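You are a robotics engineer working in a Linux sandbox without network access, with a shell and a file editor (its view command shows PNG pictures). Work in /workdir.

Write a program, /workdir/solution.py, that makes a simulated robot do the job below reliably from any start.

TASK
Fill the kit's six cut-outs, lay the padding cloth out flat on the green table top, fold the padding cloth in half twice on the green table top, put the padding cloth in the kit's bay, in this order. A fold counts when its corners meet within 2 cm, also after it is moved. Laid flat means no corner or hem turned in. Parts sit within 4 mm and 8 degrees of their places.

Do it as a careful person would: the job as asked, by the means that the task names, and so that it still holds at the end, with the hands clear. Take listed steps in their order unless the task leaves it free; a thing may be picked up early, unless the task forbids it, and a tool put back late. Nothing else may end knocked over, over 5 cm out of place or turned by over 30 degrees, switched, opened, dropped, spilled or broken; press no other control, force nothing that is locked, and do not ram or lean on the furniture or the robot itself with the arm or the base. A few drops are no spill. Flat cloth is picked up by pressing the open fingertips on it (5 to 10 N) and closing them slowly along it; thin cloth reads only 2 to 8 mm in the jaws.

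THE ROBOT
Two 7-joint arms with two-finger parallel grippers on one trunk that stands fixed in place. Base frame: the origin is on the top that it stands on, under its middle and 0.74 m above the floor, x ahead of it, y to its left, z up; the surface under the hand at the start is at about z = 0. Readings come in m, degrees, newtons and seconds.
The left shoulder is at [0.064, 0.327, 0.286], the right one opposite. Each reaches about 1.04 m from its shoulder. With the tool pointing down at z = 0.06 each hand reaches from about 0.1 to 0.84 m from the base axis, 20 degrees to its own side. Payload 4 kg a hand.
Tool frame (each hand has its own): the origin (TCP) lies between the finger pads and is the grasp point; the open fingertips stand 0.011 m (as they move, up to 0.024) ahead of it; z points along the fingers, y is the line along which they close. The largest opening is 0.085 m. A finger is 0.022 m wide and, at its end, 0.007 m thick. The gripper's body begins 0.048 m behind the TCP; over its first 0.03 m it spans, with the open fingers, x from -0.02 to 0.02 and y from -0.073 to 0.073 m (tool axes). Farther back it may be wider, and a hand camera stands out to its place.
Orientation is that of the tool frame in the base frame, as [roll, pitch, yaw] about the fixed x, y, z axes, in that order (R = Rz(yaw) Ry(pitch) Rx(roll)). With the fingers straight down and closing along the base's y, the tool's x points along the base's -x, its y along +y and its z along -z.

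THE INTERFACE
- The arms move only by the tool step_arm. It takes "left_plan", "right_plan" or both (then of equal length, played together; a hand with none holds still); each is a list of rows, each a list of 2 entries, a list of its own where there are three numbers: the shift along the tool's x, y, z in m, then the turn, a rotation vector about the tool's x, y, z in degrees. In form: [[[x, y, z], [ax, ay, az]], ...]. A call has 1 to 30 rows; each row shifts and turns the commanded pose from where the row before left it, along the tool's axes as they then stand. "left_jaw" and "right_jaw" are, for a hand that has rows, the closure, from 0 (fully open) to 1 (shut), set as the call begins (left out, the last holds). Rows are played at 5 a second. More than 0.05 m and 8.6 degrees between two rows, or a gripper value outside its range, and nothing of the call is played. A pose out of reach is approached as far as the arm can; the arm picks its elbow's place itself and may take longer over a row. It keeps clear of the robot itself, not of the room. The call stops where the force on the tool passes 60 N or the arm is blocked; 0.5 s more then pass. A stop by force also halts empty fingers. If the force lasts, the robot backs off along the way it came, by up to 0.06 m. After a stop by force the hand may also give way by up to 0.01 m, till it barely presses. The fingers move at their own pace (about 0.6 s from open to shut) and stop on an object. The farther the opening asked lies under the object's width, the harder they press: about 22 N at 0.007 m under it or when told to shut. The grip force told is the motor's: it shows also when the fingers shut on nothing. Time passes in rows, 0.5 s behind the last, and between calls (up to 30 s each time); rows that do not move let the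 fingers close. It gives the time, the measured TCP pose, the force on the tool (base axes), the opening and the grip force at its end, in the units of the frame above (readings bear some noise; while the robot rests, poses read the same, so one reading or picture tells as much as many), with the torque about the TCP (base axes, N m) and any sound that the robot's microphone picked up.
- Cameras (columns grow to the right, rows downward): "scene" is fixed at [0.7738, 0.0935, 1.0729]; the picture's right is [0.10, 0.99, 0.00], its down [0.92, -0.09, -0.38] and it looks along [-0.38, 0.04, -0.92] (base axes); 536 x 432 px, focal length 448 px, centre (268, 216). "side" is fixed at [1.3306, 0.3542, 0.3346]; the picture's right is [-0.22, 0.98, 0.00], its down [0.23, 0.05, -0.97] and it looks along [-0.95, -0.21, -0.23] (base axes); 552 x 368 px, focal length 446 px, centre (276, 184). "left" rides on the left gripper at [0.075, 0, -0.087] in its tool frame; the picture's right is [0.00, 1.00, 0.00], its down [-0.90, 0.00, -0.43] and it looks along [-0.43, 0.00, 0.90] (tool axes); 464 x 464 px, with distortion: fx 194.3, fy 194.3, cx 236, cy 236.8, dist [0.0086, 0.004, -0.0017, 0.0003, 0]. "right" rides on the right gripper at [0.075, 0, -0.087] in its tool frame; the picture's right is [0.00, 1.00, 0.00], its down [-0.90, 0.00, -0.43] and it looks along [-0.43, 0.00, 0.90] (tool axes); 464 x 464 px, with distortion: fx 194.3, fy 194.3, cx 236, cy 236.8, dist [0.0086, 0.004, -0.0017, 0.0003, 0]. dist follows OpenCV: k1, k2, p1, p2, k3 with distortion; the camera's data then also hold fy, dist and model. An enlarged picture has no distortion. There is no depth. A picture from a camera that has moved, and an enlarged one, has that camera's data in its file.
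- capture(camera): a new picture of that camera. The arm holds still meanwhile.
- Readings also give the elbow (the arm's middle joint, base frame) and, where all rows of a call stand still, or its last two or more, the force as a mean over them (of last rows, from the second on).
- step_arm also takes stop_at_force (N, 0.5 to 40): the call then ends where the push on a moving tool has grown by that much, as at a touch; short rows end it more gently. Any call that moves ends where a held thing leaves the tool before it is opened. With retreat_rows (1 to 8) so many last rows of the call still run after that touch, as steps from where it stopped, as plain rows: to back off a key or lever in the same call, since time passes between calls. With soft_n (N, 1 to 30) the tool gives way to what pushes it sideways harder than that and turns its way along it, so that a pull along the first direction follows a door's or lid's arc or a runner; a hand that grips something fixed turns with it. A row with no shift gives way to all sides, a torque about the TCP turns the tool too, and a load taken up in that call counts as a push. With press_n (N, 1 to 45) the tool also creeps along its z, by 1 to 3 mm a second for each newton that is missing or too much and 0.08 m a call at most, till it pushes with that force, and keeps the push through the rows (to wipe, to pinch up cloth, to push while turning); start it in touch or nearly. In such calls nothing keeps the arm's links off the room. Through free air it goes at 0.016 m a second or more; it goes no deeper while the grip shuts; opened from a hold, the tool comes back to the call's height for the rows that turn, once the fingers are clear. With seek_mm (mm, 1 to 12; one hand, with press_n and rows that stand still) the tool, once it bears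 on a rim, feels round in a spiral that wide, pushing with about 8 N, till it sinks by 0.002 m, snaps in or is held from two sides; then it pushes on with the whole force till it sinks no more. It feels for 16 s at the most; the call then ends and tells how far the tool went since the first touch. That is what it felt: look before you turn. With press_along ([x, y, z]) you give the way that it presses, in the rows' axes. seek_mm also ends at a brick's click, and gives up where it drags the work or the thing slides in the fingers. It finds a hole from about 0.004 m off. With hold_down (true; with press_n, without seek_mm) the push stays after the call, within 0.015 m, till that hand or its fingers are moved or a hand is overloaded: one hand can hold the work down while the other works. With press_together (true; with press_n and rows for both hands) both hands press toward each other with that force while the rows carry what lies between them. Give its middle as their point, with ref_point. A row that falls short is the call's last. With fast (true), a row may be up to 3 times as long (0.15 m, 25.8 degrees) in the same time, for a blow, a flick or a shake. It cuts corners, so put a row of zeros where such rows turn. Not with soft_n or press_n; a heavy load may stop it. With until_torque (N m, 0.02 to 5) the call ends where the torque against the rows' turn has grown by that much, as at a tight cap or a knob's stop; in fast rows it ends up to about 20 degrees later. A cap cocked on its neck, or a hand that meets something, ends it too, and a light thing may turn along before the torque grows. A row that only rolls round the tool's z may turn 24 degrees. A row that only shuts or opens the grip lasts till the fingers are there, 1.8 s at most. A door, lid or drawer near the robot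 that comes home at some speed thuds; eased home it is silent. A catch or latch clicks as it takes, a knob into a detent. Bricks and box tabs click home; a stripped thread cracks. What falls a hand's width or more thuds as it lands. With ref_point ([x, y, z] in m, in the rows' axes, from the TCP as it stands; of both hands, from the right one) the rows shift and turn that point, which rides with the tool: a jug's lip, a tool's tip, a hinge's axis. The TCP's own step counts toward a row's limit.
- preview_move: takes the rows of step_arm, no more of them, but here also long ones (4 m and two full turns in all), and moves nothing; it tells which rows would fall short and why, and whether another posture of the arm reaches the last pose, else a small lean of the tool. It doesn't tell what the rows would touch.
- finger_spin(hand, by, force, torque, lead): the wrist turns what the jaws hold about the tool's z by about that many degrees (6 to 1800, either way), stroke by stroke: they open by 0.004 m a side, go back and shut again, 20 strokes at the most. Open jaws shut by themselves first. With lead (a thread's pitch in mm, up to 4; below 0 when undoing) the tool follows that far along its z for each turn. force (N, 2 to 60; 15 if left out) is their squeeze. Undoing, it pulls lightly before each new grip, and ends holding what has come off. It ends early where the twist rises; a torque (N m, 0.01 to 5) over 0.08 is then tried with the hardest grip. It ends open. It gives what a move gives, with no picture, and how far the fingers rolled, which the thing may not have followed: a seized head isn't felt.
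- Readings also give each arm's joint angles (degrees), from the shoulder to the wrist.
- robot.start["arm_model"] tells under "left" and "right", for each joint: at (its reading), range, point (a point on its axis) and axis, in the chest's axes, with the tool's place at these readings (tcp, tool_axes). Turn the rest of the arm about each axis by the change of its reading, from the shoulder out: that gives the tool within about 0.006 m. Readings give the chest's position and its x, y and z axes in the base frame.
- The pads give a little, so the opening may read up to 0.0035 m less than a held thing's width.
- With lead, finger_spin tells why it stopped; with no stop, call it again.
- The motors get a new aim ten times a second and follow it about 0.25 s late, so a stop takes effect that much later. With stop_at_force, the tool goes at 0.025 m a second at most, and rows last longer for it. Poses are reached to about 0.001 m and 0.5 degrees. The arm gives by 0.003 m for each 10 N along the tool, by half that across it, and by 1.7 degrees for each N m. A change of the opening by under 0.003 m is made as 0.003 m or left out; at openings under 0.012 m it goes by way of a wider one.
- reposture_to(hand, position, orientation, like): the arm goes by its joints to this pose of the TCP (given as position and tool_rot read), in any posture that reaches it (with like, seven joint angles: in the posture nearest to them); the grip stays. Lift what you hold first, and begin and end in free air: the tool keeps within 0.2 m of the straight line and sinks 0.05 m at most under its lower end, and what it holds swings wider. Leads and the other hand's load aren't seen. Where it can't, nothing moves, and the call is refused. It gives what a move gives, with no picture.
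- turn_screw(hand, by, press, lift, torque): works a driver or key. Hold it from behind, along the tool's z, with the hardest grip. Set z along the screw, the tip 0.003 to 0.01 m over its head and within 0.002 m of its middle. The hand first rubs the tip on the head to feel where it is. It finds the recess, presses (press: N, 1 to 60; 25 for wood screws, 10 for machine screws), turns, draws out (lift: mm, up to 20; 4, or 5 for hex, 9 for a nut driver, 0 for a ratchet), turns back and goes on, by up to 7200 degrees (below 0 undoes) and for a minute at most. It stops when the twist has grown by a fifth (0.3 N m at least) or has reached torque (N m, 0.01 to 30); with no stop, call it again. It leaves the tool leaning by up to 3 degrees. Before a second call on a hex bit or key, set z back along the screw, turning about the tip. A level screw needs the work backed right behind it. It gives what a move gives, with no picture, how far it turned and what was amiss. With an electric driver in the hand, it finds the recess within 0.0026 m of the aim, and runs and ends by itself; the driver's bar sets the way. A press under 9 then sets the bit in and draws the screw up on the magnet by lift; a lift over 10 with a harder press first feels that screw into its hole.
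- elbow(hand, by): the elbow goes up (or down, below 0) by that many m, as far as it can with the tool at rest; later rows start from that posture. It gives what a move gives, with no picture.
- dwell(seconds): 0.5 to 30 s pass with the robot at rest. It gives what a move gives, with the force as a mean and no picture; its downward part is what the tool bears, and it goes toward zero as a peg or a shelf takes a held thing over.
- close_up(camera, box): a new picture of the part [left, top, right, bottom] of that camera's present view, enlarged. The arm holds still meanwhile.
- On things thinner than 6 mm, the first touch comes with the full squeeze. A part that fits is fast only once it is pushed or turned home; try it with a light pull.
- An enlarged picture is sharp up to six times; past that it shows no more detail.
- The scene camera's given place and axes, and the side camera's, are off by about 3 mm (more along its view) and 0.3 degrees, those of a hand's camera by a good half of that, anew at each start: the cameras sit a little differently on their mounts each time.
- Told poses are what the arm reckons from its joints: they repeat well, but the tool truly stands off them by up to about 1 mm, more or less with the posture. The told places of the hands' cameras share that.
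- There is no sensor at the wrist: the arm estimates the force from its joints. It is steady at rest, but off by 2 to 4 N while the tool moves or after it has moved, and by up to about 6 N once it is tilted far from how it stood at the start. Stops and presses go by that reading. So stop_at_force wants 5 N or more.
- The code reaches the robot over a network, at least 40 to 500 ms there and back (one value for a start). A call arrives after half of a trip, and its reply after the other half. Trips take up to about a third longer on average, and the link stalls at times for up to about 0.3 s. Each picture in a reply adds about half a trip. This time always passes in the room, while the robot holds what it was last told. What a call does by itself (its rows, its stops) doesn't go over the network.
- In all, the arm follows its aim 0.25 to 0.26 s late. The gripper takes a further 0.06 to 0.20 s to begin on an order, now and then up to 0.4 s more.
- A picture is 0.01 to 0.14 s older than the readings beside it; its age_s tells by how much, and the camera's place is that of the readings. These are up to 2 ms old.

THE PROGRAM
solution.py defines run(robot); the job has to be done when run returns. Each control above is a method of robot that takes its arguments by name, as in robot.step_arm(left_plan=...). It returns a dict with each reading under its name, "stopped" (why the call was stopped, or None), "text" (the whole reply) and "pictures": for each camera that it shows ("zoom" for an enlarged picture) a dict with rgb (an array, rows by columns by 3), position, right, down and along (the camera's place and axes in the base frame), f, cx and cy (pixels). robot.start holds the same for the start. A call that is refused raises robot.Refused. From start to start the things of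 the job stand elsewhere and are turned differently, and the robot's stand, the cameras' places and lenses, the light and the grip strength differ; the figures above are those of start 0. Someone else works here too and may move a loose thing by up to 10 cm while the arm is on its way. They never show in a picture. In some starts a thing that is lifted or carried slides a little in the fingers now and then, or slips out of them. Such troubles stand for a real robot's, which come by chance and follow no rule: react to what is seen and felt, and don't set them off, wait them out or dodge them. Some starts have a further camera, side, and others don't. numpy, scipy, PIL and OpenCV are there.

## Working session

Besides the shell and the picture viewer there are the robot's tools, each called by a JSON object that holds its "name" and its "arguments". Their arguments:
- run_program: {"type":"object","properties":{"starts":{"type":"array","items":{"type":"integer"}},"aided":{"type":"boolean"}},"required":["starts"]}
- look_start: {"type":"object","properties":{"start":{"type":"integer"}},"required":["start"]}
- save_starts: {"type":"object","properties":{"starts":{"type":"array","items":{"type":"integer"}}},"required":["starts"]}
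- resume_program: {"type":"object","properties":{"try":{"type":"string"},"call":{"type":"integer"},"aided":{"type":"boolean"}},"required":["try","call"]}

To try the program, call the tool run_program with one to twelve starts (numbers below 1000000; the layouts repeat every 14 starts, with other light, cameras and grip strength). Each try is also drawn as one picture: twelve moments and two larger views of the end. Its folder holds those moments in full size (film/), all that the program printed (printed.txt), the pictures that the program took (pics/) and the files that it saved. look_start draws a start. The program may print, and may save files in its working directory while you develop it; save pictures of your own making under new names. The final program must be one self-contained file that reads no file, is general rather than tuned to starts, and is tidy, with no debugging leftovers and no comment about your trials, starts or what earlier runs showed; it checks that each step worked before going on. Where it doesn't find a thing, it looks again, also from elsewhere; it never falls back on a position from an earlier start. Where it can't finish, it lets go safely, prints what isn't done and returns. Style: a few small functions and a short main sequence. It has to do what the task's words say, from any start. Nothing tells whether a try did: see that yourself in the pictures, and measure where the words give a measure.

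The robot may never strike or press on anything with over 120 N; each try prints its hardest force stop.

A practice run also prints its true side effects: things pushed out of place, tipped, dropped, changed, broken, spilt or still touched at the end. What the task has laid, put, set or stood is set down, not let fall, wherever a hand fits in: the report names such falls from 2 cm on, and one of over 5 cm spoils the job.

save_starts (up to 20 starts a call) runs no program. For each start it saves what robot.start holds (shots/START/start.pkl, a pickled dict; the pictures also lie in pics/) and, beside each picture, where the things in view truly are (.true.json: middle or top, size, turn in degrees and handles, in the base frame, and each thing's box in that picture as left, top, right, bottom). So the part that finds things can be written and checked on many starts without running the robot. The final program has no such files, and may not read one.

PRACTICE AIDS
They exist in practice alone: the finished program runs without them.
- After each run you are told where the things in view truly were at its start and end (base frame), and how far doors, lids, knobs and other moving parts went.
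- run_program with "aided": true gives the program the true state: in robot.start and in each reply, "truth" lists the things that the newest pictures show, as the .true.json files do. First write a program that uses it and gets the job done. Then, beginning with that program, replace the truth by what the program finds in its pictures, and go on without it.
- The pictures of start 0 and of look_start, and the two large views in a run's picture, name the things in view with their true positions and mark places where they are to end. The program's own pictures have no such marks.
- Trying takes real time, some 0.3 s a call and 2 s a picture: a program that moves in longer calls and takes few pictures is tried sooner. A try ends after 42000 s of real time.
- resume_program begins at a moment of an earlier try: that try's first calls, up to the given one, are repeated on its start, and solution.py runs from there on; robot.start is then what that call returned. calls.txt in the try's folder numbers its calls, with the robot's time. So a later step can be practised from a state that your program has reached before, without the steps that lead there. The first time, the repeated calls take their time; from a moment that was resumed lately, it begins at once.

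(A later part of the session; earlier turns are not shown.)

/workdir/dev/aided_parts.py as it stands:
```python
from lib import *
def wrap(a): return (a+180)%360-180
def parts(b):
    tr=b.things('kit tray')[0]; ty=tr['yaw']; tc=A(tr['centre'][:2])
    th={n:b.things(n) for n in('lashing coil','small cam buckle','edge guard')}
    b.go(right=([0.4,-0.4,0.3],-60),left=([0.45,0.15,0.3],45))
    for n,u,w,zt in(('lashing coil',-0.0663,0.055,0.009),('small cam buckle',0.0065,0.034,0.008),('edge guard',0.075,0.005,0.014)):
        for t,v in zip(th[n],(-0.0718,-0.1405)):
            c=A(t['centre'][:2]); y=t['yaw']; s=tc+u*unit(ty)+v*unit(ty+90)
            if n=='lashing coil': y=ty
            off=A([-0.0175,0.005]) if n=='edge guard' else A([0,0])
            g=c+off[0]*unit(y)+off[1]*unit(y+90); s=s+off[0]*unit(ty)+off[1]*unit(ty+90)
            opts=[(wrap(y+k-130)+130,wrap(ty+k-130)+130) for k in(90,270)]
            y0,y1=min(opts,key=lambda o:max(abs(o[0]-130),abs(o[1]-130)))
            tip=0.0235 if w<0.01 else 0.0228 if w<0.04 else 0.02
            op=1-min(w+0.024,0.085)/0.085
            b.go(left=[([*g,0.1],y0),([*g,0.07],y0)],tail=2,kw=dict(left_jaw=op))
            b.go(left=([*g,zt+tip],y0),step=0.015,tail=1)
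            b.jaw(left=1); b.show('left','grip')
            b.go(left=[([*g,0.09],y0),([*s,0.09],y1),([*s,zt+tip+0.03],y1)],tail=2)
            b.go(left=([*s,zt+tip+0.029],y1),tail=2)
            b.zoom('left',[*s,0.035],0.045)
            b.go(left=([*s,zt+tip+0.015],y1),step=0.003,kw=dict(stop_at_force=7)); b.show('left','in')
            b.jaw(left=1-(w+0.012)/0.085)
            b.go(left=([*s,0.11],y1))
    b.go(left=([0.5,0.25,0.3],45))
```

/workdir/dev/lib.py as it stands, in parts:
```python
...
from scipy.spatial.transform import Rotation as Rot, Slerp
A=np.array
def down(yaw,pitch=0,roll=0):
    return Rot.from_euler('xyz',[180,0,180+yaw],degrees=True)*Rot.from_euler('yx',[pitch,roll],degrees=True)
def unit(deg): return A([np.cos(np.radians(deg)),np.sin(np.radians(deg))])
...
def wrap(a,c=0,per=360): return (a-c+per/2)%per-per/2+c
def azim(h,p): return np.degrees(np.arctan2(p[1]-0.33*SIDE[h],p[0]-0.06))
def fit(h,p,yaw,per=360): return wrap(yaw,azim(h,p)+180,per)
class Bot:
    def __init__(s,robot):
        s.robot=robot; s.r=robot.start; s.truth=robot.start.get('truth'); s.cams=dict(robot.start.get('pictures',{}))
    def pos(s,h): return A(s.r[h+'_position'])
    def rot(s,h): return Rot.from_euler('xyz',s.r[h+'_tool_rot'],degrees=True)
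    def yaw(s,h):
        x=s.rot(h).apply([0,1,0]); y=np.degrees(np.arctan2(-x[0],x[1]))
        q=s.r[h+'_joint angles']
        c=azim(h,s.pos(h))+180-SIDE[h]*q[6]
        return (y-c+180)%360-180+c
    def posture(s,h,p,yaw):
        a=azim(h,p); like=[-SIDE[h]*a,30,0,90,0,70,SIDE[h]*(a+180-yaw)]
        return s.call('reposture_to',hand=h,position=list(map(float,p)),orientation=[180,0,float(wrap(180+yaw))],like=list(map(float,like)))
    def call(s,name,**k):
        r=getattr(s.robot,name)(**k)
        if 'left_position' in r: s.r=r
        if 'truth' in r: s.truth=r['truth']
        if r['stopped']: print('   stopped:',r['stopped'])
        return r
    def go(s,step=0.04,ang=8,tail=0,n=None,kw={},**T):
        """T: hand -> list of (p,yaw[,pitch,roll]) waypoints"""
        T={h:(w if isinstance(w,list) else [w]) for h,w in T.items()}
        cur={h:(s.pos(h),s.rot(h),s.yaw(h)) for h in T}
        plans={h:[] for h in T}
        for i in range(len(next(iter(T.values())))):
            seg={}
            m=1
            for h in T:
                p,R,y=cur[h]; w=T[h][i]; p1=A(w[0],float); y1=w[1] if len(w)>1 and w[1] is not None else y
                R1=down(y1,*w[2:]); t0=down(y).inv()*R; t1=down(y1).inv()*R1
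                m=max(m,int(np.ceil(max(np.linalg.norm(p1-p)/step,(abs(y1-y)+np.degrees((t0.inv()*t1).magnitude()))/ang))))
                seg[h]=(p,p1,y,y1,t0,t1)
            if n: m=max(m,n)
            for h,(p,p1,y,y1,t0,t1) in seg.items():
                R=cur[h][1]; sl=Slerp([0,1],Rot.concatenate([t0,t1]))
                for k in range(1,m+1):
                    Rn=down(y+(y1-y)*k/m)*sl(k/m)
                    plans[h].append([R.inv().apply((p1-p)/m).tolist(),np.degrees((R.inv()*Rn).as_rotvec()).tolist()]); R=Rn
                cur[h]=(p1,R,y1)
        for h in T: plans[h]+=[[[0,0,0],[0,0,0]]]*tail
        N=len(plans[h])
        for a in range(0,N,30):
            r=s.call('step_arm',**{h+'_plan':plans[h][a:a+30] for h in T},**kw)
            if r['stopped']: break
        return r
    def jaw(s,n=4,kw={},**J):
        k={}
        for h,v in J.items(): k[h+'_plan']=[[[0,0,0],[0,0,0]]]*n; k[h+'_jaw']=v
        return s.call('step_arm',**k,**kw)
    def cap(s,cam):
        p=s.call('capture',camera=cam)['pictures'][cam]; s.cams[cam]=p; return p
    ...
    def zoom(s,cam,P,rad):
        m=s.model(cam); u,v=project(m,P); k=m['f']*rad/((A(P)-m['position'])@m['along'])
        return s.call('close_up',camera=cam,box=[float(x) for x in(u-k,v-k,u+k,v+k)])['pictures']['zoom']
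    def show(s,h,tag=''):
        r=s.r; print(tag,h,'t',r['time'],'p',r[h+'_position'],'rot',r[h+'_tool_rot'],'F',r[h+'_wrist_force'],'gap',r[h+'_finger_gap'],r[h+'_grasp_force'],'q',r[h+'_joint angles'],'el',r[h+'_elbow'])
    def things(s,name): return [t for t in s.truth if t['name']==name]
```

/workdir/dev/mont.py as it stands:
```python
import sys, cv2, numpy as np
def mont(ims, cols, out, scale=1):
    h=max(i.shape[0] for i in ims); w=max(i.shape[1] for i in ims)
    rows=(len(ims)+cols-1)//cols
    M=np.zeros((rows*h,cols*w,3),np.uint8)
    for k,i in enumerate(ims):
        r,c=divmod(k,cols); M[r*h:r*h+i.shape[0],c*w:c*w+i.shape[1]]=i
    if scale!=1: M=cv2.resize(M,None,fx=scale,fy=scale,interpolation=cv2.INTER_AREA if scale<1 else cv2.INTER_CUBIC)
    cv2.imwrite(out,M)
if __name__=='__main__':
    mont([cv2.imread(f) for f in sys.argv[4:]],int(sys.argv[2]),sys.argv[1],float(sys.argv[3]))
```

```bash
cd /workdir; for d in $(ls -d runs/* | tail -3); do echo $d; grep -E "left t|right t|refus|stopp|^[-0-9]" $d/printed.txt | cut -c1-250; done
```

```text
runs/008_start0
start right t 0.0 p [0.4517, -0.0865, 0.3045] rot [-180.0, 0.0, -180.0] F [0.0, 0.0, 0.0] gap 0.0852 0.1 q [16.7, 23.2, -23.0, 79.7, 9.1, 78.9, 140.2] el [0.2181, -0.2889, 0.6739]
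360.0
moved right t 5.3 p [0.3996, -0.3502, 0.4009] rot [-179.7, 0.1, -0.5] F [2.2, -0.1, -0.5] gap 0.0852 0.0 q [3.7, 3.4, 8.3, 85.8, -0.7, 90.9, 4.0] el [0.0859, -0.3341, 0.7061]
rep right t 7.9 p [0.4002, -0.3504, 0.4] rot [-180.0, 0.0, 0.1] F [1.5, 0.4, -0.3] gap 0.0852 0.0 q [-23.3, 4.5, -21.6, 85.1, 1.6, 90.8, 1.9] el [0.086, -0.348, 0.7052]
start left t 7.9 p [0.4294, 0.3326, 0.3427] rot [180.0, 0.0, -180.0] F [0.0, 0.5, 0.1] gap 0.0852 0.1 q [123.6, -44.5, 71.9, 92.6, 42.7, 100.6, 131.5] el [0.2289, 0.567, 0.5901]
0.0
moved left t 13.4 p [0.4201, 0.3, 0.4009] rot [179.9, -0.2, 0.3] F [-0.2, 0.3, -0.4] gap 0.0852 0.0 q [129.4, -9.7, 117.1, 84.1, 8.6, 91.2, -12.1] el [0.113, 0.3712, 0.7019]
rep left t 20.9 p [0.4196, 0.3003, 0.4003] rot [179.8, -0.2, -0.2] F [-0.1, 0.2, 1.7] gap 0.0852 0.2 q [-11.0, 7.0, -17.9, 82.3, 2.0, 90.9, -6.6] el [0.107, 0.3451, 0.7041]
[0.4, -0.1, 0.15] 90 left t 24.3 p [0.4009, -0.1004, 0.1475] rot [179.8, 0.5, -89.8] F [-0.8, 0.6, 0.4] gap 0.0852 0.1 q [31.1, 47.0, -39.9, 76.4, 30.5, 67.8, 16.3] el [0.3249, 0.1782, 0.5759]
[0.4, -0.1, 0.15] 260 left t 29.6 p [0.4013, -0.0992, 0.1499] rot [179.7, 0.4, 80.2] F [-1.3, -0.1, 1.3] gap 0.0852 0.1 q [53.2, 39.7, 3.4, 78.7, -2.6, 61.1, -129.5] el [0.2261, 0.1182, 0.6089]
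[0.7, 0.25, 0.12] 135 left t 33.7 p [0.7002, 0.2494, 0.1208] rot [179.6, 0.4, -45.3] F [0.2, 0.1, -0.4] gap 0.0852 0.1 q [-2.4, 58.4, -26.2, 50.7, 22.7, 75.5, 27.0] el [0.416, 0.351, 0.509]
[0.3, 0.1, 0.12] -20 left t 38.6 p [0.2997, 0.0984, 0.1166] rot [179.5, 0.6, 160.0] F [0.0, -0.3, 1.1] gap 0.0852 0.1 q [-1.9, 39.8, -68.6, 122.1, 49.4, 53.1, 104.0] el [0.324, 0.348, 0.613]
[0.7, 0.25, 0.12] 315 left t 48.8 p [0.7006, 0.2516, 0.1167] rot [-179.6, -0.3, 135.4] F [-0.5, -1.6, -0.2] gap 0.0852 0.1 q [14.7, 56.5, 20.8, 52.3, -18.0, 74.2, -133.1] el [0.4021, 0.2461, 0.5161]
[0.25, -0.1, 0.12] 100 left t 55.1 p [0.2491, -0.0998, 0.1198] rot [180.0, 0.0, -80.3] F [-0.6, 0.5, -0.6] gap 0.0852 0.1 q [43.8, 38.9, -35.2, 96.7, 26.9, 53.1, -9.2] el [0.2532, 0.1542, 0.6159]
[0.42, 0.3, 0.4] 180 left t 59.4 p [0.4183, 0.3, 0.4007] rot [179.9, -0.1, 0.3] F [-0.4, -0.3, 0.0] gap 0.0852 0.0 q [-6.4, 6.6, -12.6, 82.5, 1.3, 91.0, -6.4] el [0.1062, 0.341, 0.7041]
runs/008_start2
start right t 0.0 p [0.4992, -0.3356, 0.2671] rot [-180.0, 0.1, -180.0] F [0.0, 0.0, 0.0] gap 0.0853 0.0 q [41.3, 29.7, 66.0, 91.3, -27.6, 77.2, -151.8] el [0.2262, -0.196, 0.6489]
0.0
moved right t 5.3 p [0.3996, -0.3499, 0.4009] rot [-179.8, -0.2, 0.1] F [1.3, 0.3, 2.1] gap 0.0853 0.0 q [27.9, 2.9, 34.1, 86.7, -1.8, 90.7, 6.2] el [0.0848, -0.3239, 0.7061]
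rep right t 8.9 p [0.4, -0.3501, 0.3995] rot [179.7, 0.1, -0.1] F [1.2, 0.0, 0.5] gap 0.0853 0.1 q [-23.0, 4.5, -21.6, 85.2, 2.0, 90.7, 1.3] el [0.086, -0.347, 0.7049]
start left t 8.9 p [0.5112, 0.3626, 0.2667] rot [179.9, 0.0, 179.9] F [0.0, 0.1, 0.0] gap 0.0853 0.0 q [-142.2, -50.5, -85.9, 85.6, -50.6, 95.9, -128.4] el [0.3131, 0.12, 0.5478]
359.9
moved left t 14.3 p [0.4195, 0.3001, 0.4002] rot [-180.0, 0.1, -0.1] F [0.2, -0.7, -0.3] gap 0.0853 0.1 q [-129.7, -12.6, -117.5, 81.2, -11.1, 93.0, 11.2] el [0.1109, 0.2459, 0.695]
rep left t 20.9 p [0.4197, 0.3, 0.4003] rot [179.8, 0.0, -0.1] F [0.0, -0.2, 0.5] gap 0.0853 0.1 q [-7.0, 6.9, -13.3, 82.2, 1.4, 91.1, -6.1] el [0.108, 0.3421, 0.7038]
[0.4, -0.1, 0.15] 90 left t 24.8 p [0.4021, -0.0981, 0.1477] rot [-179.9, 0.4, -89.8] F [0.4, -0.6, 0.7] gap 0.0853 0.2 q [34.8, 44.5, -31.3, 77.1, 23.9, 65.2, 20.9] el [0.304, 0.168, 0.588]
[0.4, -0.1, 0.15] 260 left t 29.9 p [0.3998, -0.1003, 0.1504] rot [-179.8, 0.1, 80.1] F [-0.2, 0.4, 0.2] gap 0.0853 0.1 q [57.7, 40.2, 11.1, 78.2, -8.3, 62.5, -125.4] el [0.21, 0.103, 0.607]
[0.7, 0.25, 0.12] 135 left t 34.1 p [0.7006, 0.2495, 0.1202] rot [-180.0, -0.3, -45.2] F [-0.6, -1.0, 1.3] gap 0.0853 0.1 q [0.0, 56.7, -18.3, 52.1, 15.8, 73.0, 30.1] el [0.4101, 0.3358, 0.5191]
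[0.3, 0.1, 0.12] -20 left t 39.6 p [0.2993, 0.0986, 0.1206] rot [180.0, -0.1, 160.2] F [0.9, -0.1, -0.6] gap 0.0853 0.1 q [-0.2, 35.4, -62.6, 121.5, 42.6, 49.3, 111.3] el [0.2988, 0.3399, 0.632]
[0.7, 0.25, 0.12] 315 left t 50.0 p [0.7017, 0.2479, 0.1204] rot [-180.0, 0.1, 134.8] F [-0.5, -0.4, 0.6] gap 0.0853 0.1 q [17.9, 56.9, 28.4, 52.8, -24.4, 75.1, -129.6] el [0.3991, 0.227, 0.5129]
[0.25, -0.1, 0.12] 100 left t 56.9 p [0.2497, -0.0985, 0.1204] rot [-180.0, 0.3, -79.9] F [0.5, 0.7, -0.4] gap 0.0853 0.1 q [48.7, 36.9, -27.0, 96.6, 20.3, 51.7, -4.0] el [0.23, 0.1461, 0.624]
[0.42, 0.3, 0.4] 180 left t 61.0 p [0.4209, 0.2991, 0.3983] rot [179.8, 0.2, 0.0] F [-0.8, 1.0, -0.6] gap 0.0853 0.2 q [2.3, 6.7, -2.5, 82.5, 0.0, 90.9, -4.8] el [0.109, 0.333, 0.704]
runs/008_start4
start right t 0.0 p [0.3713, -0.0603, 0.3144] rot [180.0, 0.0, -180.0] F [0.0, 0.0, 0.0] gap 0.0851 0.1 q [32.3, 15.0, -11.0, 87.9, 2.8, 77.4, 136.4] el [0.154, -0.277, 0.6929]
360.0
moved right t 5.2 p [0.4, -0.3507, 0.3994] rot [-179.7, 0.2, -0.4] F [1.3, 2.0, 1.9] gap 0.0851 0.1 q [12.4, 3.4, 17.8, 86.2, -1.3, 90.8, 4.9] el [0.0871, -0.33, 0.7061]
rep right t 8.0 p [0.4, -0.35, 0.3995] rot [-179.8, 0.1, -0.1] F [1.1, 0.7, 1.3] gap 0.0851 0.1 q [-23.9, 4.6, -22.3, 85.1, 1.6, 90.8, 1.6] el [0.0862, -0.348, 0.7051]
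start left t 8.0 p [0.5325, 0.3313, 0.2597] rot [179.9, 0.0, 179.9] F [-0.2, 0.1, 0.5] gap 0.0851 0.1 q [37.1, 34.2, 63.3, 85.4, -30.6, 79.3, -152.1] el [0.2581, 0.1918, 0.631]
359.9
moved left t 13.2 p [0.4208, 0.2997, 0.4001] rot [-179.9, -0.2, -0.1] F [0.4, 0.7, -0.6] gap 0.0851 0.1 q [29.0, 6.2, 28.1, 83.4, -2.8, 90.9, -1.0] el [0.105, 0.3119, 0.704]
rep left t 16.0 p [0.42, 0.3001, 0.3997] rot [-179.9, -0.2, 0.1] F [-0.6, 0.6, -0.2] gap 0.0851 0.0 q [-7.0, 6.8, -13.5, 82.4, 1.7, 90.8, -6.5] el [0.1069, 0.3411, 0.7041]
[0.4, -0.1, 0.15] 90 left t 19.8 p [0.3984, -0.0999, 0.1525] rot [179.9, 0.0, -90.0] F [-1.6, -0.7, -1.9] gap 0.0851 0.0 q [33.2, 44.8, -34.8, 77.1, 25.9, 66.1, 19.3] el [0.3091, 0.174, 0.5871]
[0.4, -0.1, 0.15] 260 left t 24.8 p [0.3999, -0.1004, 0.1493] rot [-179.9, 0.3, 80.1] F [0.1, -0.5, -1.9] gap 0.0851 0.1 q [56.1, 40.0, 8.4, 78.5, -6.4, 61.8, -126.8] el [0.2159, 0.108, 0.607]
[0.7, 0.25, 0.12] 135 left t 29.4 p [0.7012, 0.2482, 0.1216] rot [-180.0, 0.1, -45.1] F [-0.6, 0.4, -2.9] gap 0.0851 0.0 q [-0.8, 57.4, -21.7, 51.2, 18.9, 74.3, 28.4] el [0.4131, 0.3411, 0.5149]
[0.3, 0.1, 0.12] -20 left t 34.1 p [0.2999, 0.1002, 0.1179] rot [179.8, 0.3, 159.8] F [0.9, 1.0, -1.9] gap 0.0851 0.0 q [-1.0, 36.8, -64.7, 122.0, 45.4, 50.1, 108.9] el [0.3068, 0.344, 0.626]
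[0.7, 0.25, 0.12] 315 left t 43.9 p [0.6997, 0.2505, 0.119] rot [-179.8, -0.2, 135.0] F [0.1, 1.9, -0.5] gap 0.0851 0.1 q [16.7, 56.6, 25.5, 53.0, -21.9, 74.6, -130.8] el [0.399, 0.235, 0.5151]
[0.25, -0.1, 0.12] 100 left t 50.6 p [0.252, -0.1009, 0.1191] rot [-179.7, 0.0, -79.5] F [0.4, -1.0, -1.3] gap 0.0851 0.2 q [47.3, 37.6, -29.3, 96.5, 22.8, 51.8, -6.3] el [0.2369, 0.147, 0.6211]
[0.42, 0.3, 0.4] 180 left t 54.6 p [0.4221, 0.2991, 0.3991] rot [-180.0, 0.2, 0.0] F [2.4, -0.5, 0.1] gap 0.0851 0.2 q [-0.2, 7.0, -5.7, 82.1, 0.6, 91.0, -5.4] el [0.111, 0.336, 0.704]
```

```bash
cd /workdir; python3 - <<'E'
s=open('dev/lib.py').read()
s=s.replace("s.cams=dict(","s.cmd={}; s.cams=dict(")
s=s.replace("""        return s.call('reposture_to',hand=h,position=list(map(float,p)),orientation=[180,0,float(wrap(180+yaw))],like=list(map(float,like)))
""","""        r=s.call('reposture_to',hand=h,position=list(map(float,p)),orientation=[180,0,float(wrap(180+yaw))],like=list(map(float,like)))
        s.cmd[h]=(A(p,float),down(yaw),yaw); return r
    def home(s):
        H={'right':([0.4,-0.35,0.4],180),'left':([0.42,0.3,0.4],180)}
        s.go(**H)
        for h in H: s.posture(h,*H[h])
    def aim(s,h): return s.cmd.get(h) or (s.pos(h),s.rot(h),s.yaw(h))
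""")
s=s.replace("cur={h:(s.pos(h),s.rot(h),s.yaw(h)) for h in T}","cur={h:s.aim(h) for h in T}")
s=s.replace("""            if r['stopped']: break
        return r""","""            if r['stopped']: break
        for h in T:
            e=np.linalg.norm(s.pos(h)-cur[h][0])
            if e>0.006 and not r['stopped']: log('   short',h,round(e,3),s.r[h+'_joint angles'],[v for k,v in r.items() if 'short' in k])
            s.cmd[h]=None if r['stopped'] or e>0.012 or 'press_n' in kw else cur[h]
        return r""")
s=s.replace("print('   stopped:',r['stopped'])","log('   stopped:',r['stopped'][:110])")
s=s.replace("r=s.r; print(tag","r=s.r; log(tag")
s=s.replace("A=np.array","A=np.array\ndef log(*a):\n    with open('log.txt','a') as f: print(*a,file=f)")
s=s.replace("""        return s.call('step_arm',**k,**kw)""","""        if 'press_n' in kw:
            for h in J: s.cmd[h]=None
        return s.call('step_arm',**k,**kw)""")
s=s.replace(",'q',r[h+'_joint angles'],'el',r[h+'_elbow'])",")")
open('dev/lib.py','w').write(s)
s=open('dev/aided_parts.py').read()
s=s.replace("def wrap(a): return (a+180)%360-180\n","")
s=s.replace("b.go(right=([0.4,-0.4,0.3],-60),left=([0.45,0.15,0.3],45))","b.home()")
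s=s.replace("(wrap(y+k-130)+130,wrap(ty+k-130)+130)","(fit('left',g,y+k),fit('left',s,ty+k))")
s=s.replace("max(abs(o[0]-130),abs(o[1]-130))","max(abs(o[0]-azim('left',g)-180),abs(o[1]-azim('left',s)-180))")
s=s.replace("            b.zoom('left',[*s,0.035],0.045)\n","").replace("            b.go(left=([*s,zt+tip+0.029],y1),tail=2)\n","")
s=s.replace("([0.5,0.25,0.3],45)","([0.45,0.3,0.35],180)")
open('dev/aided_parts.py','w').write(s)
E
cat > dev/last.sh <<'E'
#!/bin/bash
d=$(ls -d /workdir/runs/* | tail -1); echo $d; cat $d/log.txt | cut -c1-220; tail -1 $d/calls.txt; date
E
chmod +x dev/last.sh
cat > solution.py <<'E'
import sys; sys.path.insert(0,'/workdir/dev')
from lib import *
from aided_parts import parts
def run(robot):
    b=Bot(robot)
    parts(b)
    b.cap('scene')
E
```

```text
(no output)
```

{"name": "run_program", "arguments": {"starts": [0], "aided": true}}

```text
start 0: the program ran to its end; ended at 128 s after 47 calls; force stops 0; side effects: none; picture: runs/009_start0/film.png
truly, at the start (base frame, m): lashing coil middle [0.396, -0.081, 0.013], turned -134.0 degrees; small cam buckle middle [0.424, 0.202, 0.01], turned -72.0 degrees; edge guard middle [0.487, 0.149, 0.018], turned -156.0 degrees; lashing coil middle [0.497, -0.009, 0.013], turned 40.0 degrees; small cam buckle middle [0.368, 0.095, 0.01], turned 47.0 degrees; edge guard middle [0.283, 0.094, 0.018], turned -145.0 degrees; padding cloth middle [0.198, -0.143, 0.019], its own corners [[0.172, -0.244, 0.007], [0.242, -0.173, 0.002], [0.282, -0.114, 0.001], [0.143, -0.093, 0.002]], 21% lying open; green table top top [0.276, 0.163, 0.0], turned 45.0 degrees; kit's bay top [0.54, 0.365, 0.004], turned 45.0 degrees; leaflet middle [0.362, 0.521, 0.133], turned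 42.0 degrees; kit tray middle [0.594, 0.311, 0.012], turned 45.0 degrees
truly, at the end (base frame, m): lashing coil middle [0.598, 0.214, 0.029], turned -129.0 degrees; small cam buckle middle [0.649, 0.265, 0.026], turned 45.0 degrees; edge guard middle [0.697, 0.313, 0.034], turned 45.0 degrees; lashing coil middle [0.646, 0.165, 0.029], turned 40.0 degrees; small cam buckle middle [0.311, 0.033, 0.01], turned 48.0 degrees; edge guard middle [0.745, 0.266, 0.034], turned 45.0 degrees; padding cloth middle [0.198, -0.143, 0.019], its own corners [[0.172, -0.244, 0.007], [0.242, -0.173, 0.002], [0.282, -0.114, 0.001], [0.143, -0.093, 0.002]], 21% lying open; green table top top [0.276, 0.163, 0.0], turned 45.0 degrees; kit's bay top [0.54, 0.365, 0.004], turned 45.0 degrees; leaflet middle [0.362, 0.521, 0.133], turned 42.0 degrees; kit tray middle [0.594, 0.311, 0.012], turned 45.0 degrees
```

```bash
/workdir/dev/last.sh
```

```text
/workdir/runs/009_start0
grip left t 23.4 p [0.3964, -0.0809, 0.0283] rot [179.9, 0.2, -45.0] F [-0.5, 0.1, 0.6] gap 0.0543 22.2
in left t 29.0 p [0.5971, 0.2135, 0.0448] rot [180.0, 0.1, -45.1] F [-1.3, 0.4, 2.5] gap 0.0543 20.9
grip left t 39.0 p [0.497, -0.0095, 0.0287] rot [179.9, 0.1, -45.1] F [-1.0, -0.1, 0.9] gap 0.0543 21.7
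in left t 44.0 p [0.6464, 0.1651, 0.0446] rot [180.0, 0.1, -45.0] F [-0.7, 1.2, 3.3] gap 0.0543 21.8
grip left t 54.0 p [0.4234, 0.202, 0.0304] rot [180.0, -0.1, 17.9] F [-0.6, -0.1, 0.5] gap 0.0341 22.1
in left t 60.8 p [0.6492, 0.2645, 0.0473] rot [180.0, 0.2, 135.0] F [0.4, -0.3, 3.1] gap 0.0341 22.6
grip left t 74.5 p [0.3674, 0.0953, 0.0317] rot [-179.9, 0.0, -43.0] F [-0.2, -0.5, 0.7] gap 0.0 15.9
in left t 80.1 p [0.6972, 0.2161, 0.0459] rot [179.8, -0.1, -44.9] F [-0.9, -1.0, 0.9] gap 0.0 15.7
grip left t 92.7 p [0.5049, 0.1517, 0.038] rot [179.9, -0.1, 114.0] F [-0.2, -1.1, 0.8] gap 0.0048 19.2
in left t 100.7 p [0.6815, 0.3039, 0.0541] rot [-179.8, 0.0, -45.0] F [-1.9, -0.1, 3.4] gap 0.0048 19.4
grip left t 111.4 p [0.299, 0.1007, 0.0381] rot [-180.0, 0.1, -55.1] F [-0.3, -0.8, 0.3] gap 0.0048 19.5
in left t 120.2 p [0.7303, 0.256, 0.0542] rot [-180.0, 0.0, 135.0] F [-1.4, 0.1, 3.3] gap 0.0048 19.7
47 128.1 s capture
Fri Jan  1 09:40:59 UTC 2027
```

```bash
cd /workdir; cat >> dev/lib.py <<'E'
def cloth(b):
    t=b.things('padding cloth')
    if not t: log('   cloth not in view'); return None
    t=t[0]; log('   cloth',t['own_corners'],'open',t['lies_open'],'top',t['top_z'],{k:v for k,v in t.items() if k not in('name','centre','corners','own_corners','lies_open','top_z')}); return A(t['own_corners'])
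def tipz(gap): return np.interp(gap,[0,0.02,0.043,0.055,0.07,0.085],[0.0235,0.0233,0.022,0.020,0.0165,0.0105])
E
cat > solution.py <<'E'
import sys; sys.path.insert(0,'/workdir/dev')
from lib import *
def run(robot):
    b=Bot(robot)
    g=[0.311,0.033]; s=[0.6979,0.2163]
    b.go(left=[([*g,0.1],138),([*g,0.07],138)],tail=2,kw=dict(left_jaw=0.3))
    b.go(left=([*g,0.031],138),step=0.015,tail=1); b.jaw(left=1)
    b.go(left=[([*g,0.09],138),([*s,0.09],135),([*s,0.06],135)],tail=2)
    b.go(left=([*s,0.046],135),step=0.003); b.jaw(left=0.45)
    b.go(left=[([*s,0.12],135),([0.45,0.3,0.35],180)])
    b.zoom('scene',[0.2,-0.14,0],0.15); C=cloth(b)
    c=C[2][:2]; d=C[:,:2].mean(0)-c; d/=np.linalg.norm(d); p=c+0.025*d
    yaw=fit('right',p,np.degrees(np.arctan2(d[1],d[0])),180); log(p,yaw)
    b.go(right=[([*p,0.15],yaw),([*p,0.04],yaw)],kw=dict(right_jaw=0.55),tail=2)
    b.zoom('right',[*p,0],0.06)
    b.go(right=([*p,0.015],yaw),step=0.003,kw=dict(stop_at_force=6)); b.show('right','touch')
    b.jaw(right=0.55,kw=dict(press_n=7)); b.show('right','press')
    b.zoom('right',[*p,0],0.06)
    b.jaw(right=1,n=5,kw=dict(press_n=7)); b.show('right','shut')
    b.zoom('right',[*p,0],0.06)
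    b.go(right=([*p,0.1],yaw),step=0.02); b.show('right','lift')
    b.zoom('right',[*p,0.07],0.06)
    b.zoom('side',[*p,0.07],0.08);cloth(b)
    b.go(right=([0.33,0.0,0.5],yaw),step=0.03,tail=5); b.show('right','lift')
    b.zoom('side',[0.33,0.0,0.25],0.28);cloth(b)
    b.zoom('scene',[0.33,0.0,0.25],0.28);cloth(b)
    b.cap('right')
E
```

```text
(no output)
```

{"name": "resume_program", "arguments": {"try": "009_start0", "call": 47, "aided": true}}

```text
start 0: the program crashed; ended at 169 s after 21 calls; force stops 0; side effects: lk cloth is still touched; picture: runs/010_start0/film.png
truly, at the start (base frame, m): lashing coil middle [0.396, -0.081, 0.013], turned -134.0 degrees; small cam buckle middle [0.424, 0.202, 0.01], turned -72.0 degrees; edge guard middle [0.487, 0.149, 0.018], turned -156.0 degrees; lashing coil middle [0.497, -0.009, 0.013], turned 40.0 degrees; small cam buckle middle [0.368, 0.095, 0.01], turned 47.0 degrees; edge guard middle [0.283, 0.094, 0.018], turned -145.0 degrees; padding cloth middle [0.198, -0.143, 0.019], its own corners [[0.172, -0.244, 0.007], [0.242, -0.173, 0.002], [0.282, -0.114, 0.001], [0.143, -0.093, 0.002]], 21% lying open; green table top top [0.276, 0.163, 0.0], turned 45.0 degrees; kit's bay top [0.54, 0.365, 0.004], turned 45.0 degrees; leaflet middle [0.362, 0.521, 0.133], turned 42.0 degrees; kit tray middle [0.594, 0.311, 0.012], turned 45.0 degrees
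truly, at the end (base frame, m): lashing coil middle [0.598, 0.214, 0.029], turned -129.0 degrees; small cam buckle middle [0.649, 0.265, 0.026], turned 45.0 degrees; edge guard middle [0.697, 0.313, 0.034], turned 45.0 degrees; lashing coil middle [0.646, 0.165, 0.029], turned 40.0 degrees; small cam buckle middle [0.699, 0.216, 0.03], turned 45.0 degrees; edge guard middle [0.745, 0.266, 0.034], turned 45.0 degrees; padding cloth middle [0.302, -0.012, 0.301], its own corners [[0.335, 0.048, 0.104], [0.229, -0.015, 0.282], [0.35, 0.027, 0.452], [0.339, -0.028, 0.191]], 12% lying open; green table top top [0.276, 0.163, 0.0], turned 45.0 degrees; kit's bay top [0.54, 0.365, 0.004], turned 45.0 degrees; leaflet middle [0.362, 0.521, 0.133], turned 42.0 degrees; kit tray middle [0.594, 0.311, 0.012], turned 45.0 degrees
Traceback (most recent call last):
  File "solution.py", line 25, in run
    b.zoom('side',[0.33,0.0,0.25],0.28);cloth(b)
    ~~~~~~^^^^^^^^^^^^^^^^^^^^^^^^^^^^^
  File "/workdir/dev/lib.py", line 102, in zoom
    return s.call('close_up',camera=cam,box=[float(x) for x in(u-k,v-k,u+k,v+k)])['pictures']['zoom']
           ~~~~~~^^^^^^^^^^^^^^^^^^^^^^^^^^^^^^^^^^^^^^^^^^^^^^^^^^^^^^^^^^^^^^^^
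  File "/workdir/dev/lib.py", line 51, in call
    r=getattr(s.robot,name)(**k)
Refused: -5.156908515045885 is not a number from 0 to 368
```

```bash
cd /workdir; cat > dev/zm.sh <<'E'
#!/bin/bash
# montage of the last run's own pictures
d=${RUN:-$(ls -d /workdir/runs/* | tail -1)}; cd $d/pics
f=$(ls *.png | grep -v '^000_' | tail -${3:-99}); echo $f
python3 /workdir/dev/mont.py /workdir/dev/m1.png ${1:-4} ${2:-0.7} $f
E
chmod +x dev/zm.sh; dev/last.sh; dev/zm.sh 3 0.9
```

```text
/workdir/runs/010_start0
   cloth [[0.172, -0.244, 0.007], [0.242, -0.173, 0.002], [0.282, -0.114, 0.001], [0.143, -0.093, 0.002]] open 0.21 top 0.056 {}
[ 0.26038656 -0.12656421] 210.1700740815212
   stopped: stopped in row 7 (right hand): the force on the tool changed by as much as was asked; the commanded pose now l
touch right t 154.6 p [0.2609, -0.1266, 0.0254] rot [180.0, 0.1, 30.2] F [1.2, -0.1, 0.9] gap 0.0387 0.1
press right t 156.3 p [0.2605, -0.1258, 0.0245] rot [-179.7, 0.0, 30.3] F [0.5, -0.5, 7.3] gap 0.0396 0.8
shut right t 159.2 p [0.2612, -0.1266, 0.0264] rot [-179.7, 0.0, 30.3] F [0.6, 0.1, 7.0] gap 0.0016 21.5
lift right t 161.6 p [0.2594, -0.1265, 0.0979] rot [179.8, 0.1, 30.3] F [2.2, -1.1, -1.0] gap 0.0016 22.6
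   cloth [[0.168, -0.249, 0.007], [0.246, -0.181, 0.001], [0.295, -0.128, 0.063], [0.153, -0.09, 0.002]] open 0.21 top 0.103 {}
lift right t 168.3 p [0.3286, 0.0029, 0.4971] rot [179.8, 0.1, 29.9] F [1.4, -0.9, -1.2] gap 0.0016 21.4
67 168.3 s step_arm
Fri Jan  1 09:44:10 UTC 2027
067_scene.png 077_zoom.png 080_zoom.png 083_zoom.png 085_zoom.png 088_zoom.png 089_side.png 090_zoom.png
```

View /workdir/dev/m1.png

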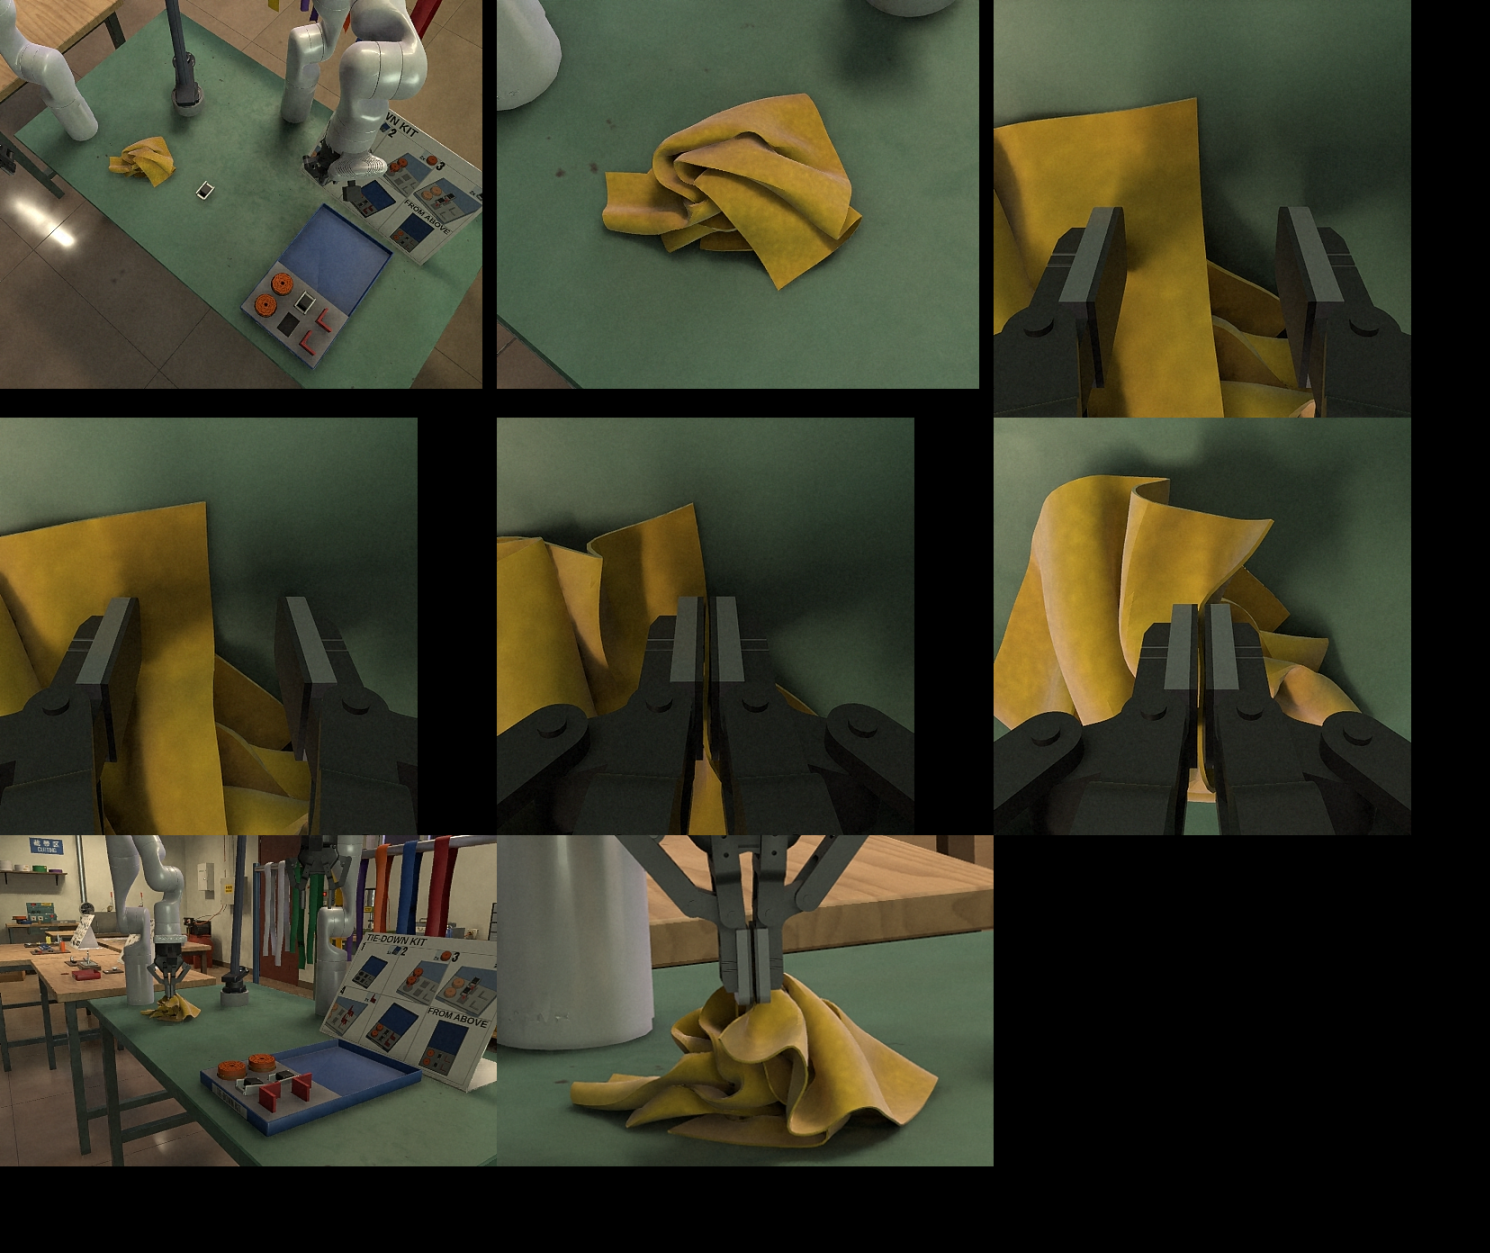

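```bash
cd /workdir; python3 - <<'E'
s=open('dev/lib.py').read()
s=s.replace("""        return s.call('close_up',camera=cam,box=[float(x) for x in(u-k,v-k,u+k,v+k)])['pictures']['zoom']""","""        H,W=m['rgb'].shape[:2] if 'rgb' in m else (464,464)
        return s.call('close_up',camera=cam,box=[float(np.clip(x,0,n)) for x,n in((u-k,W),(v-k,H),(u+k,W),(v+k,H))])['pictures']['zoom']""")
open('dev/lib.py','w').write(s)
E
cat > solution.py <<'E'
import sys; sys.path.insert(0,'/workdir/dev')
from lib import *
def run(robot):
    b=Bot(robot); t=time.time()
    b.zoom('side',[0.33,0.0,0.28],0.22);cloth(b)
    b.call('dwell',seconds=2)
    b.zoom('scene',[0.33,0.0,0.25],0.22);cloth(b)
    b.cap('right')
    yaw=210
    b.go(right=[([0.2,-0.13,0.5],yaw),([0.2,-0.13,0.39],yaw)],step=0.03,tail=4); cloth(b)
    b.go(right=[([0.45,0.12,0.1],yaw),([0.5,0.17,0.035],yaw)],step=0.02); cloth(b)
    b.jaw(right=0.4)
    b.go(right=[([0.5,0.17,0.15],yaw),([0.45,-0.3,0.35],yaw)])
    b.zoom('scene',[0.35,0.02,0.0],0.25);cloth(b)
    b.zoom('side',[0.35,0.02,0.0],0.25)
    log(time.time()-t,b.r['time'])
E
```

```text
(no output)
```

{"name": "resume_program", "arguments": {"try": "010_start0", "call": 67, "aided": true}}

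```text
start 0: the program ran to its end; ended at 193 s after 12 calls; force stops 0; side effects: none; picture: runs/011_start0/film.png
truly, at the start (base frame, m): lashing coil middle [0.396, -0.081, 0.013], turned -134.0 degrees; small cam buckle middle [0.424, 0.202, 0.01], turned -72.0 degrees; edge guard middle [0.487, 0.149, 0.018], turned -156.0 degrees; lashing coil middle [0.497, -0.009, 0.013], turned 40.0 degrees; small cam buckle middle [0.368, 0.095, 0.01], turned 47.0 degrees; edge guard middle [0.283, 0.094, 0.018], turned -145.0 degrees; padding cloth middle [0.198, -0.143, 0.019], its own corners [[0.172, -0.244, 0.007], [0.242, -0.173, 0.002], [0.282, -0.114, 0.001], [0.143, -0.093, 0.002]], 21% lying open; green table top top [0.276, 0.163, 0.0], turned 45.0 degrees; kit's bay top [0.54, 0.365, 0.004], turned 45.0 degrees; leaflet middle [0.362, 0.521, 0.133], turned 42.0 degrees; kit tray middle [0.594, 0.311, 0.012], turned 45.0 degrees
truly, at the end (base frame, m): lashing coil middle [0.598, 0.214, 0.029], turned -129.0 degrees; small cam buckle middle [0.649, 0.265, 0.026], turned 45.0 degrees; edge guard middle [0.697, 0.313, 0.034], turned 45.0 degrees; lashing coil middle [0.646, 0.165, 0.029], turned 40.0 degrees; small cam buckle middle [0.699, 0.216, 0.03], turned 45.0 degrees; edge guard middle [0.745, 0.266, 0.034], turned 45.0 degrees; padding cloth middle [0.37, 0.034, 0.009], its own corners [[0.217, -0.053, 0.001], [0.414, -0.034, 0.001], [0.515, 0.149, 0.014], [0.326, -0.055, 0.001]], 37% lying open; green table top top [0.276, 0.163, 0.0], turned 45.0 degrees; kit's bay top [0.54, 0.365, 0.004], turned 45.0 degrees; leaflet middle [0.362, 0.521, 0.133], turned 42.0 degrees; kit tray middle [0.594, 0.311, 0.012],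 turned 45.0 degrees
```

```bash
cd /workdir; dev/last.sh; dev/zm.sh 3 0.8 7
```

```text
/workdir/runs/011_start0
   cloth [[0.332, 0.051, 0.104], [0.231, -0.017, 0.282], [0.349, 0.028, 0.453], [0.34, -0.025, 0.191]] open 0.12 top 0.498 {}
   cloth [[0.335, 0.05, 0.104], [0.227, -0.035, 0.283], [0.35, 0.027, 0.452], [0.34, -0.026, 0.191]] open 0.12 top 0.498 {}
   cloth [[0.215, -0.079, 0.001], [0.103, -0.149, 0.174], [0.223, -0.107, 0.345], [0.217, -0.156, 0.084]] open 0.12 top 0.391 {}
   cloth [[0.217, -0.053, 0.001], [0.414, -0.034, 0.001], [0.516, 0.147, 0.015], [0.326, -0.055, 0.001]] open 0.37 top 0.038 {}
   cloth [[0.217, -0.053, 0.001], [0.414, -0.034, 0.001], [0.515, 0.149, 0.014], [0.326, -0.055, 0.001]] open 0.37 top 0.037 {}
46.50494575500488 191.5
79 192.5 s close_up
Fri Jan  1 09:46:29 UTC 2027
094_side.png 095_zoom.png 098_scene.png 099_zoom.png 100_right.png 106_zoom.png 107_zoom.png
```

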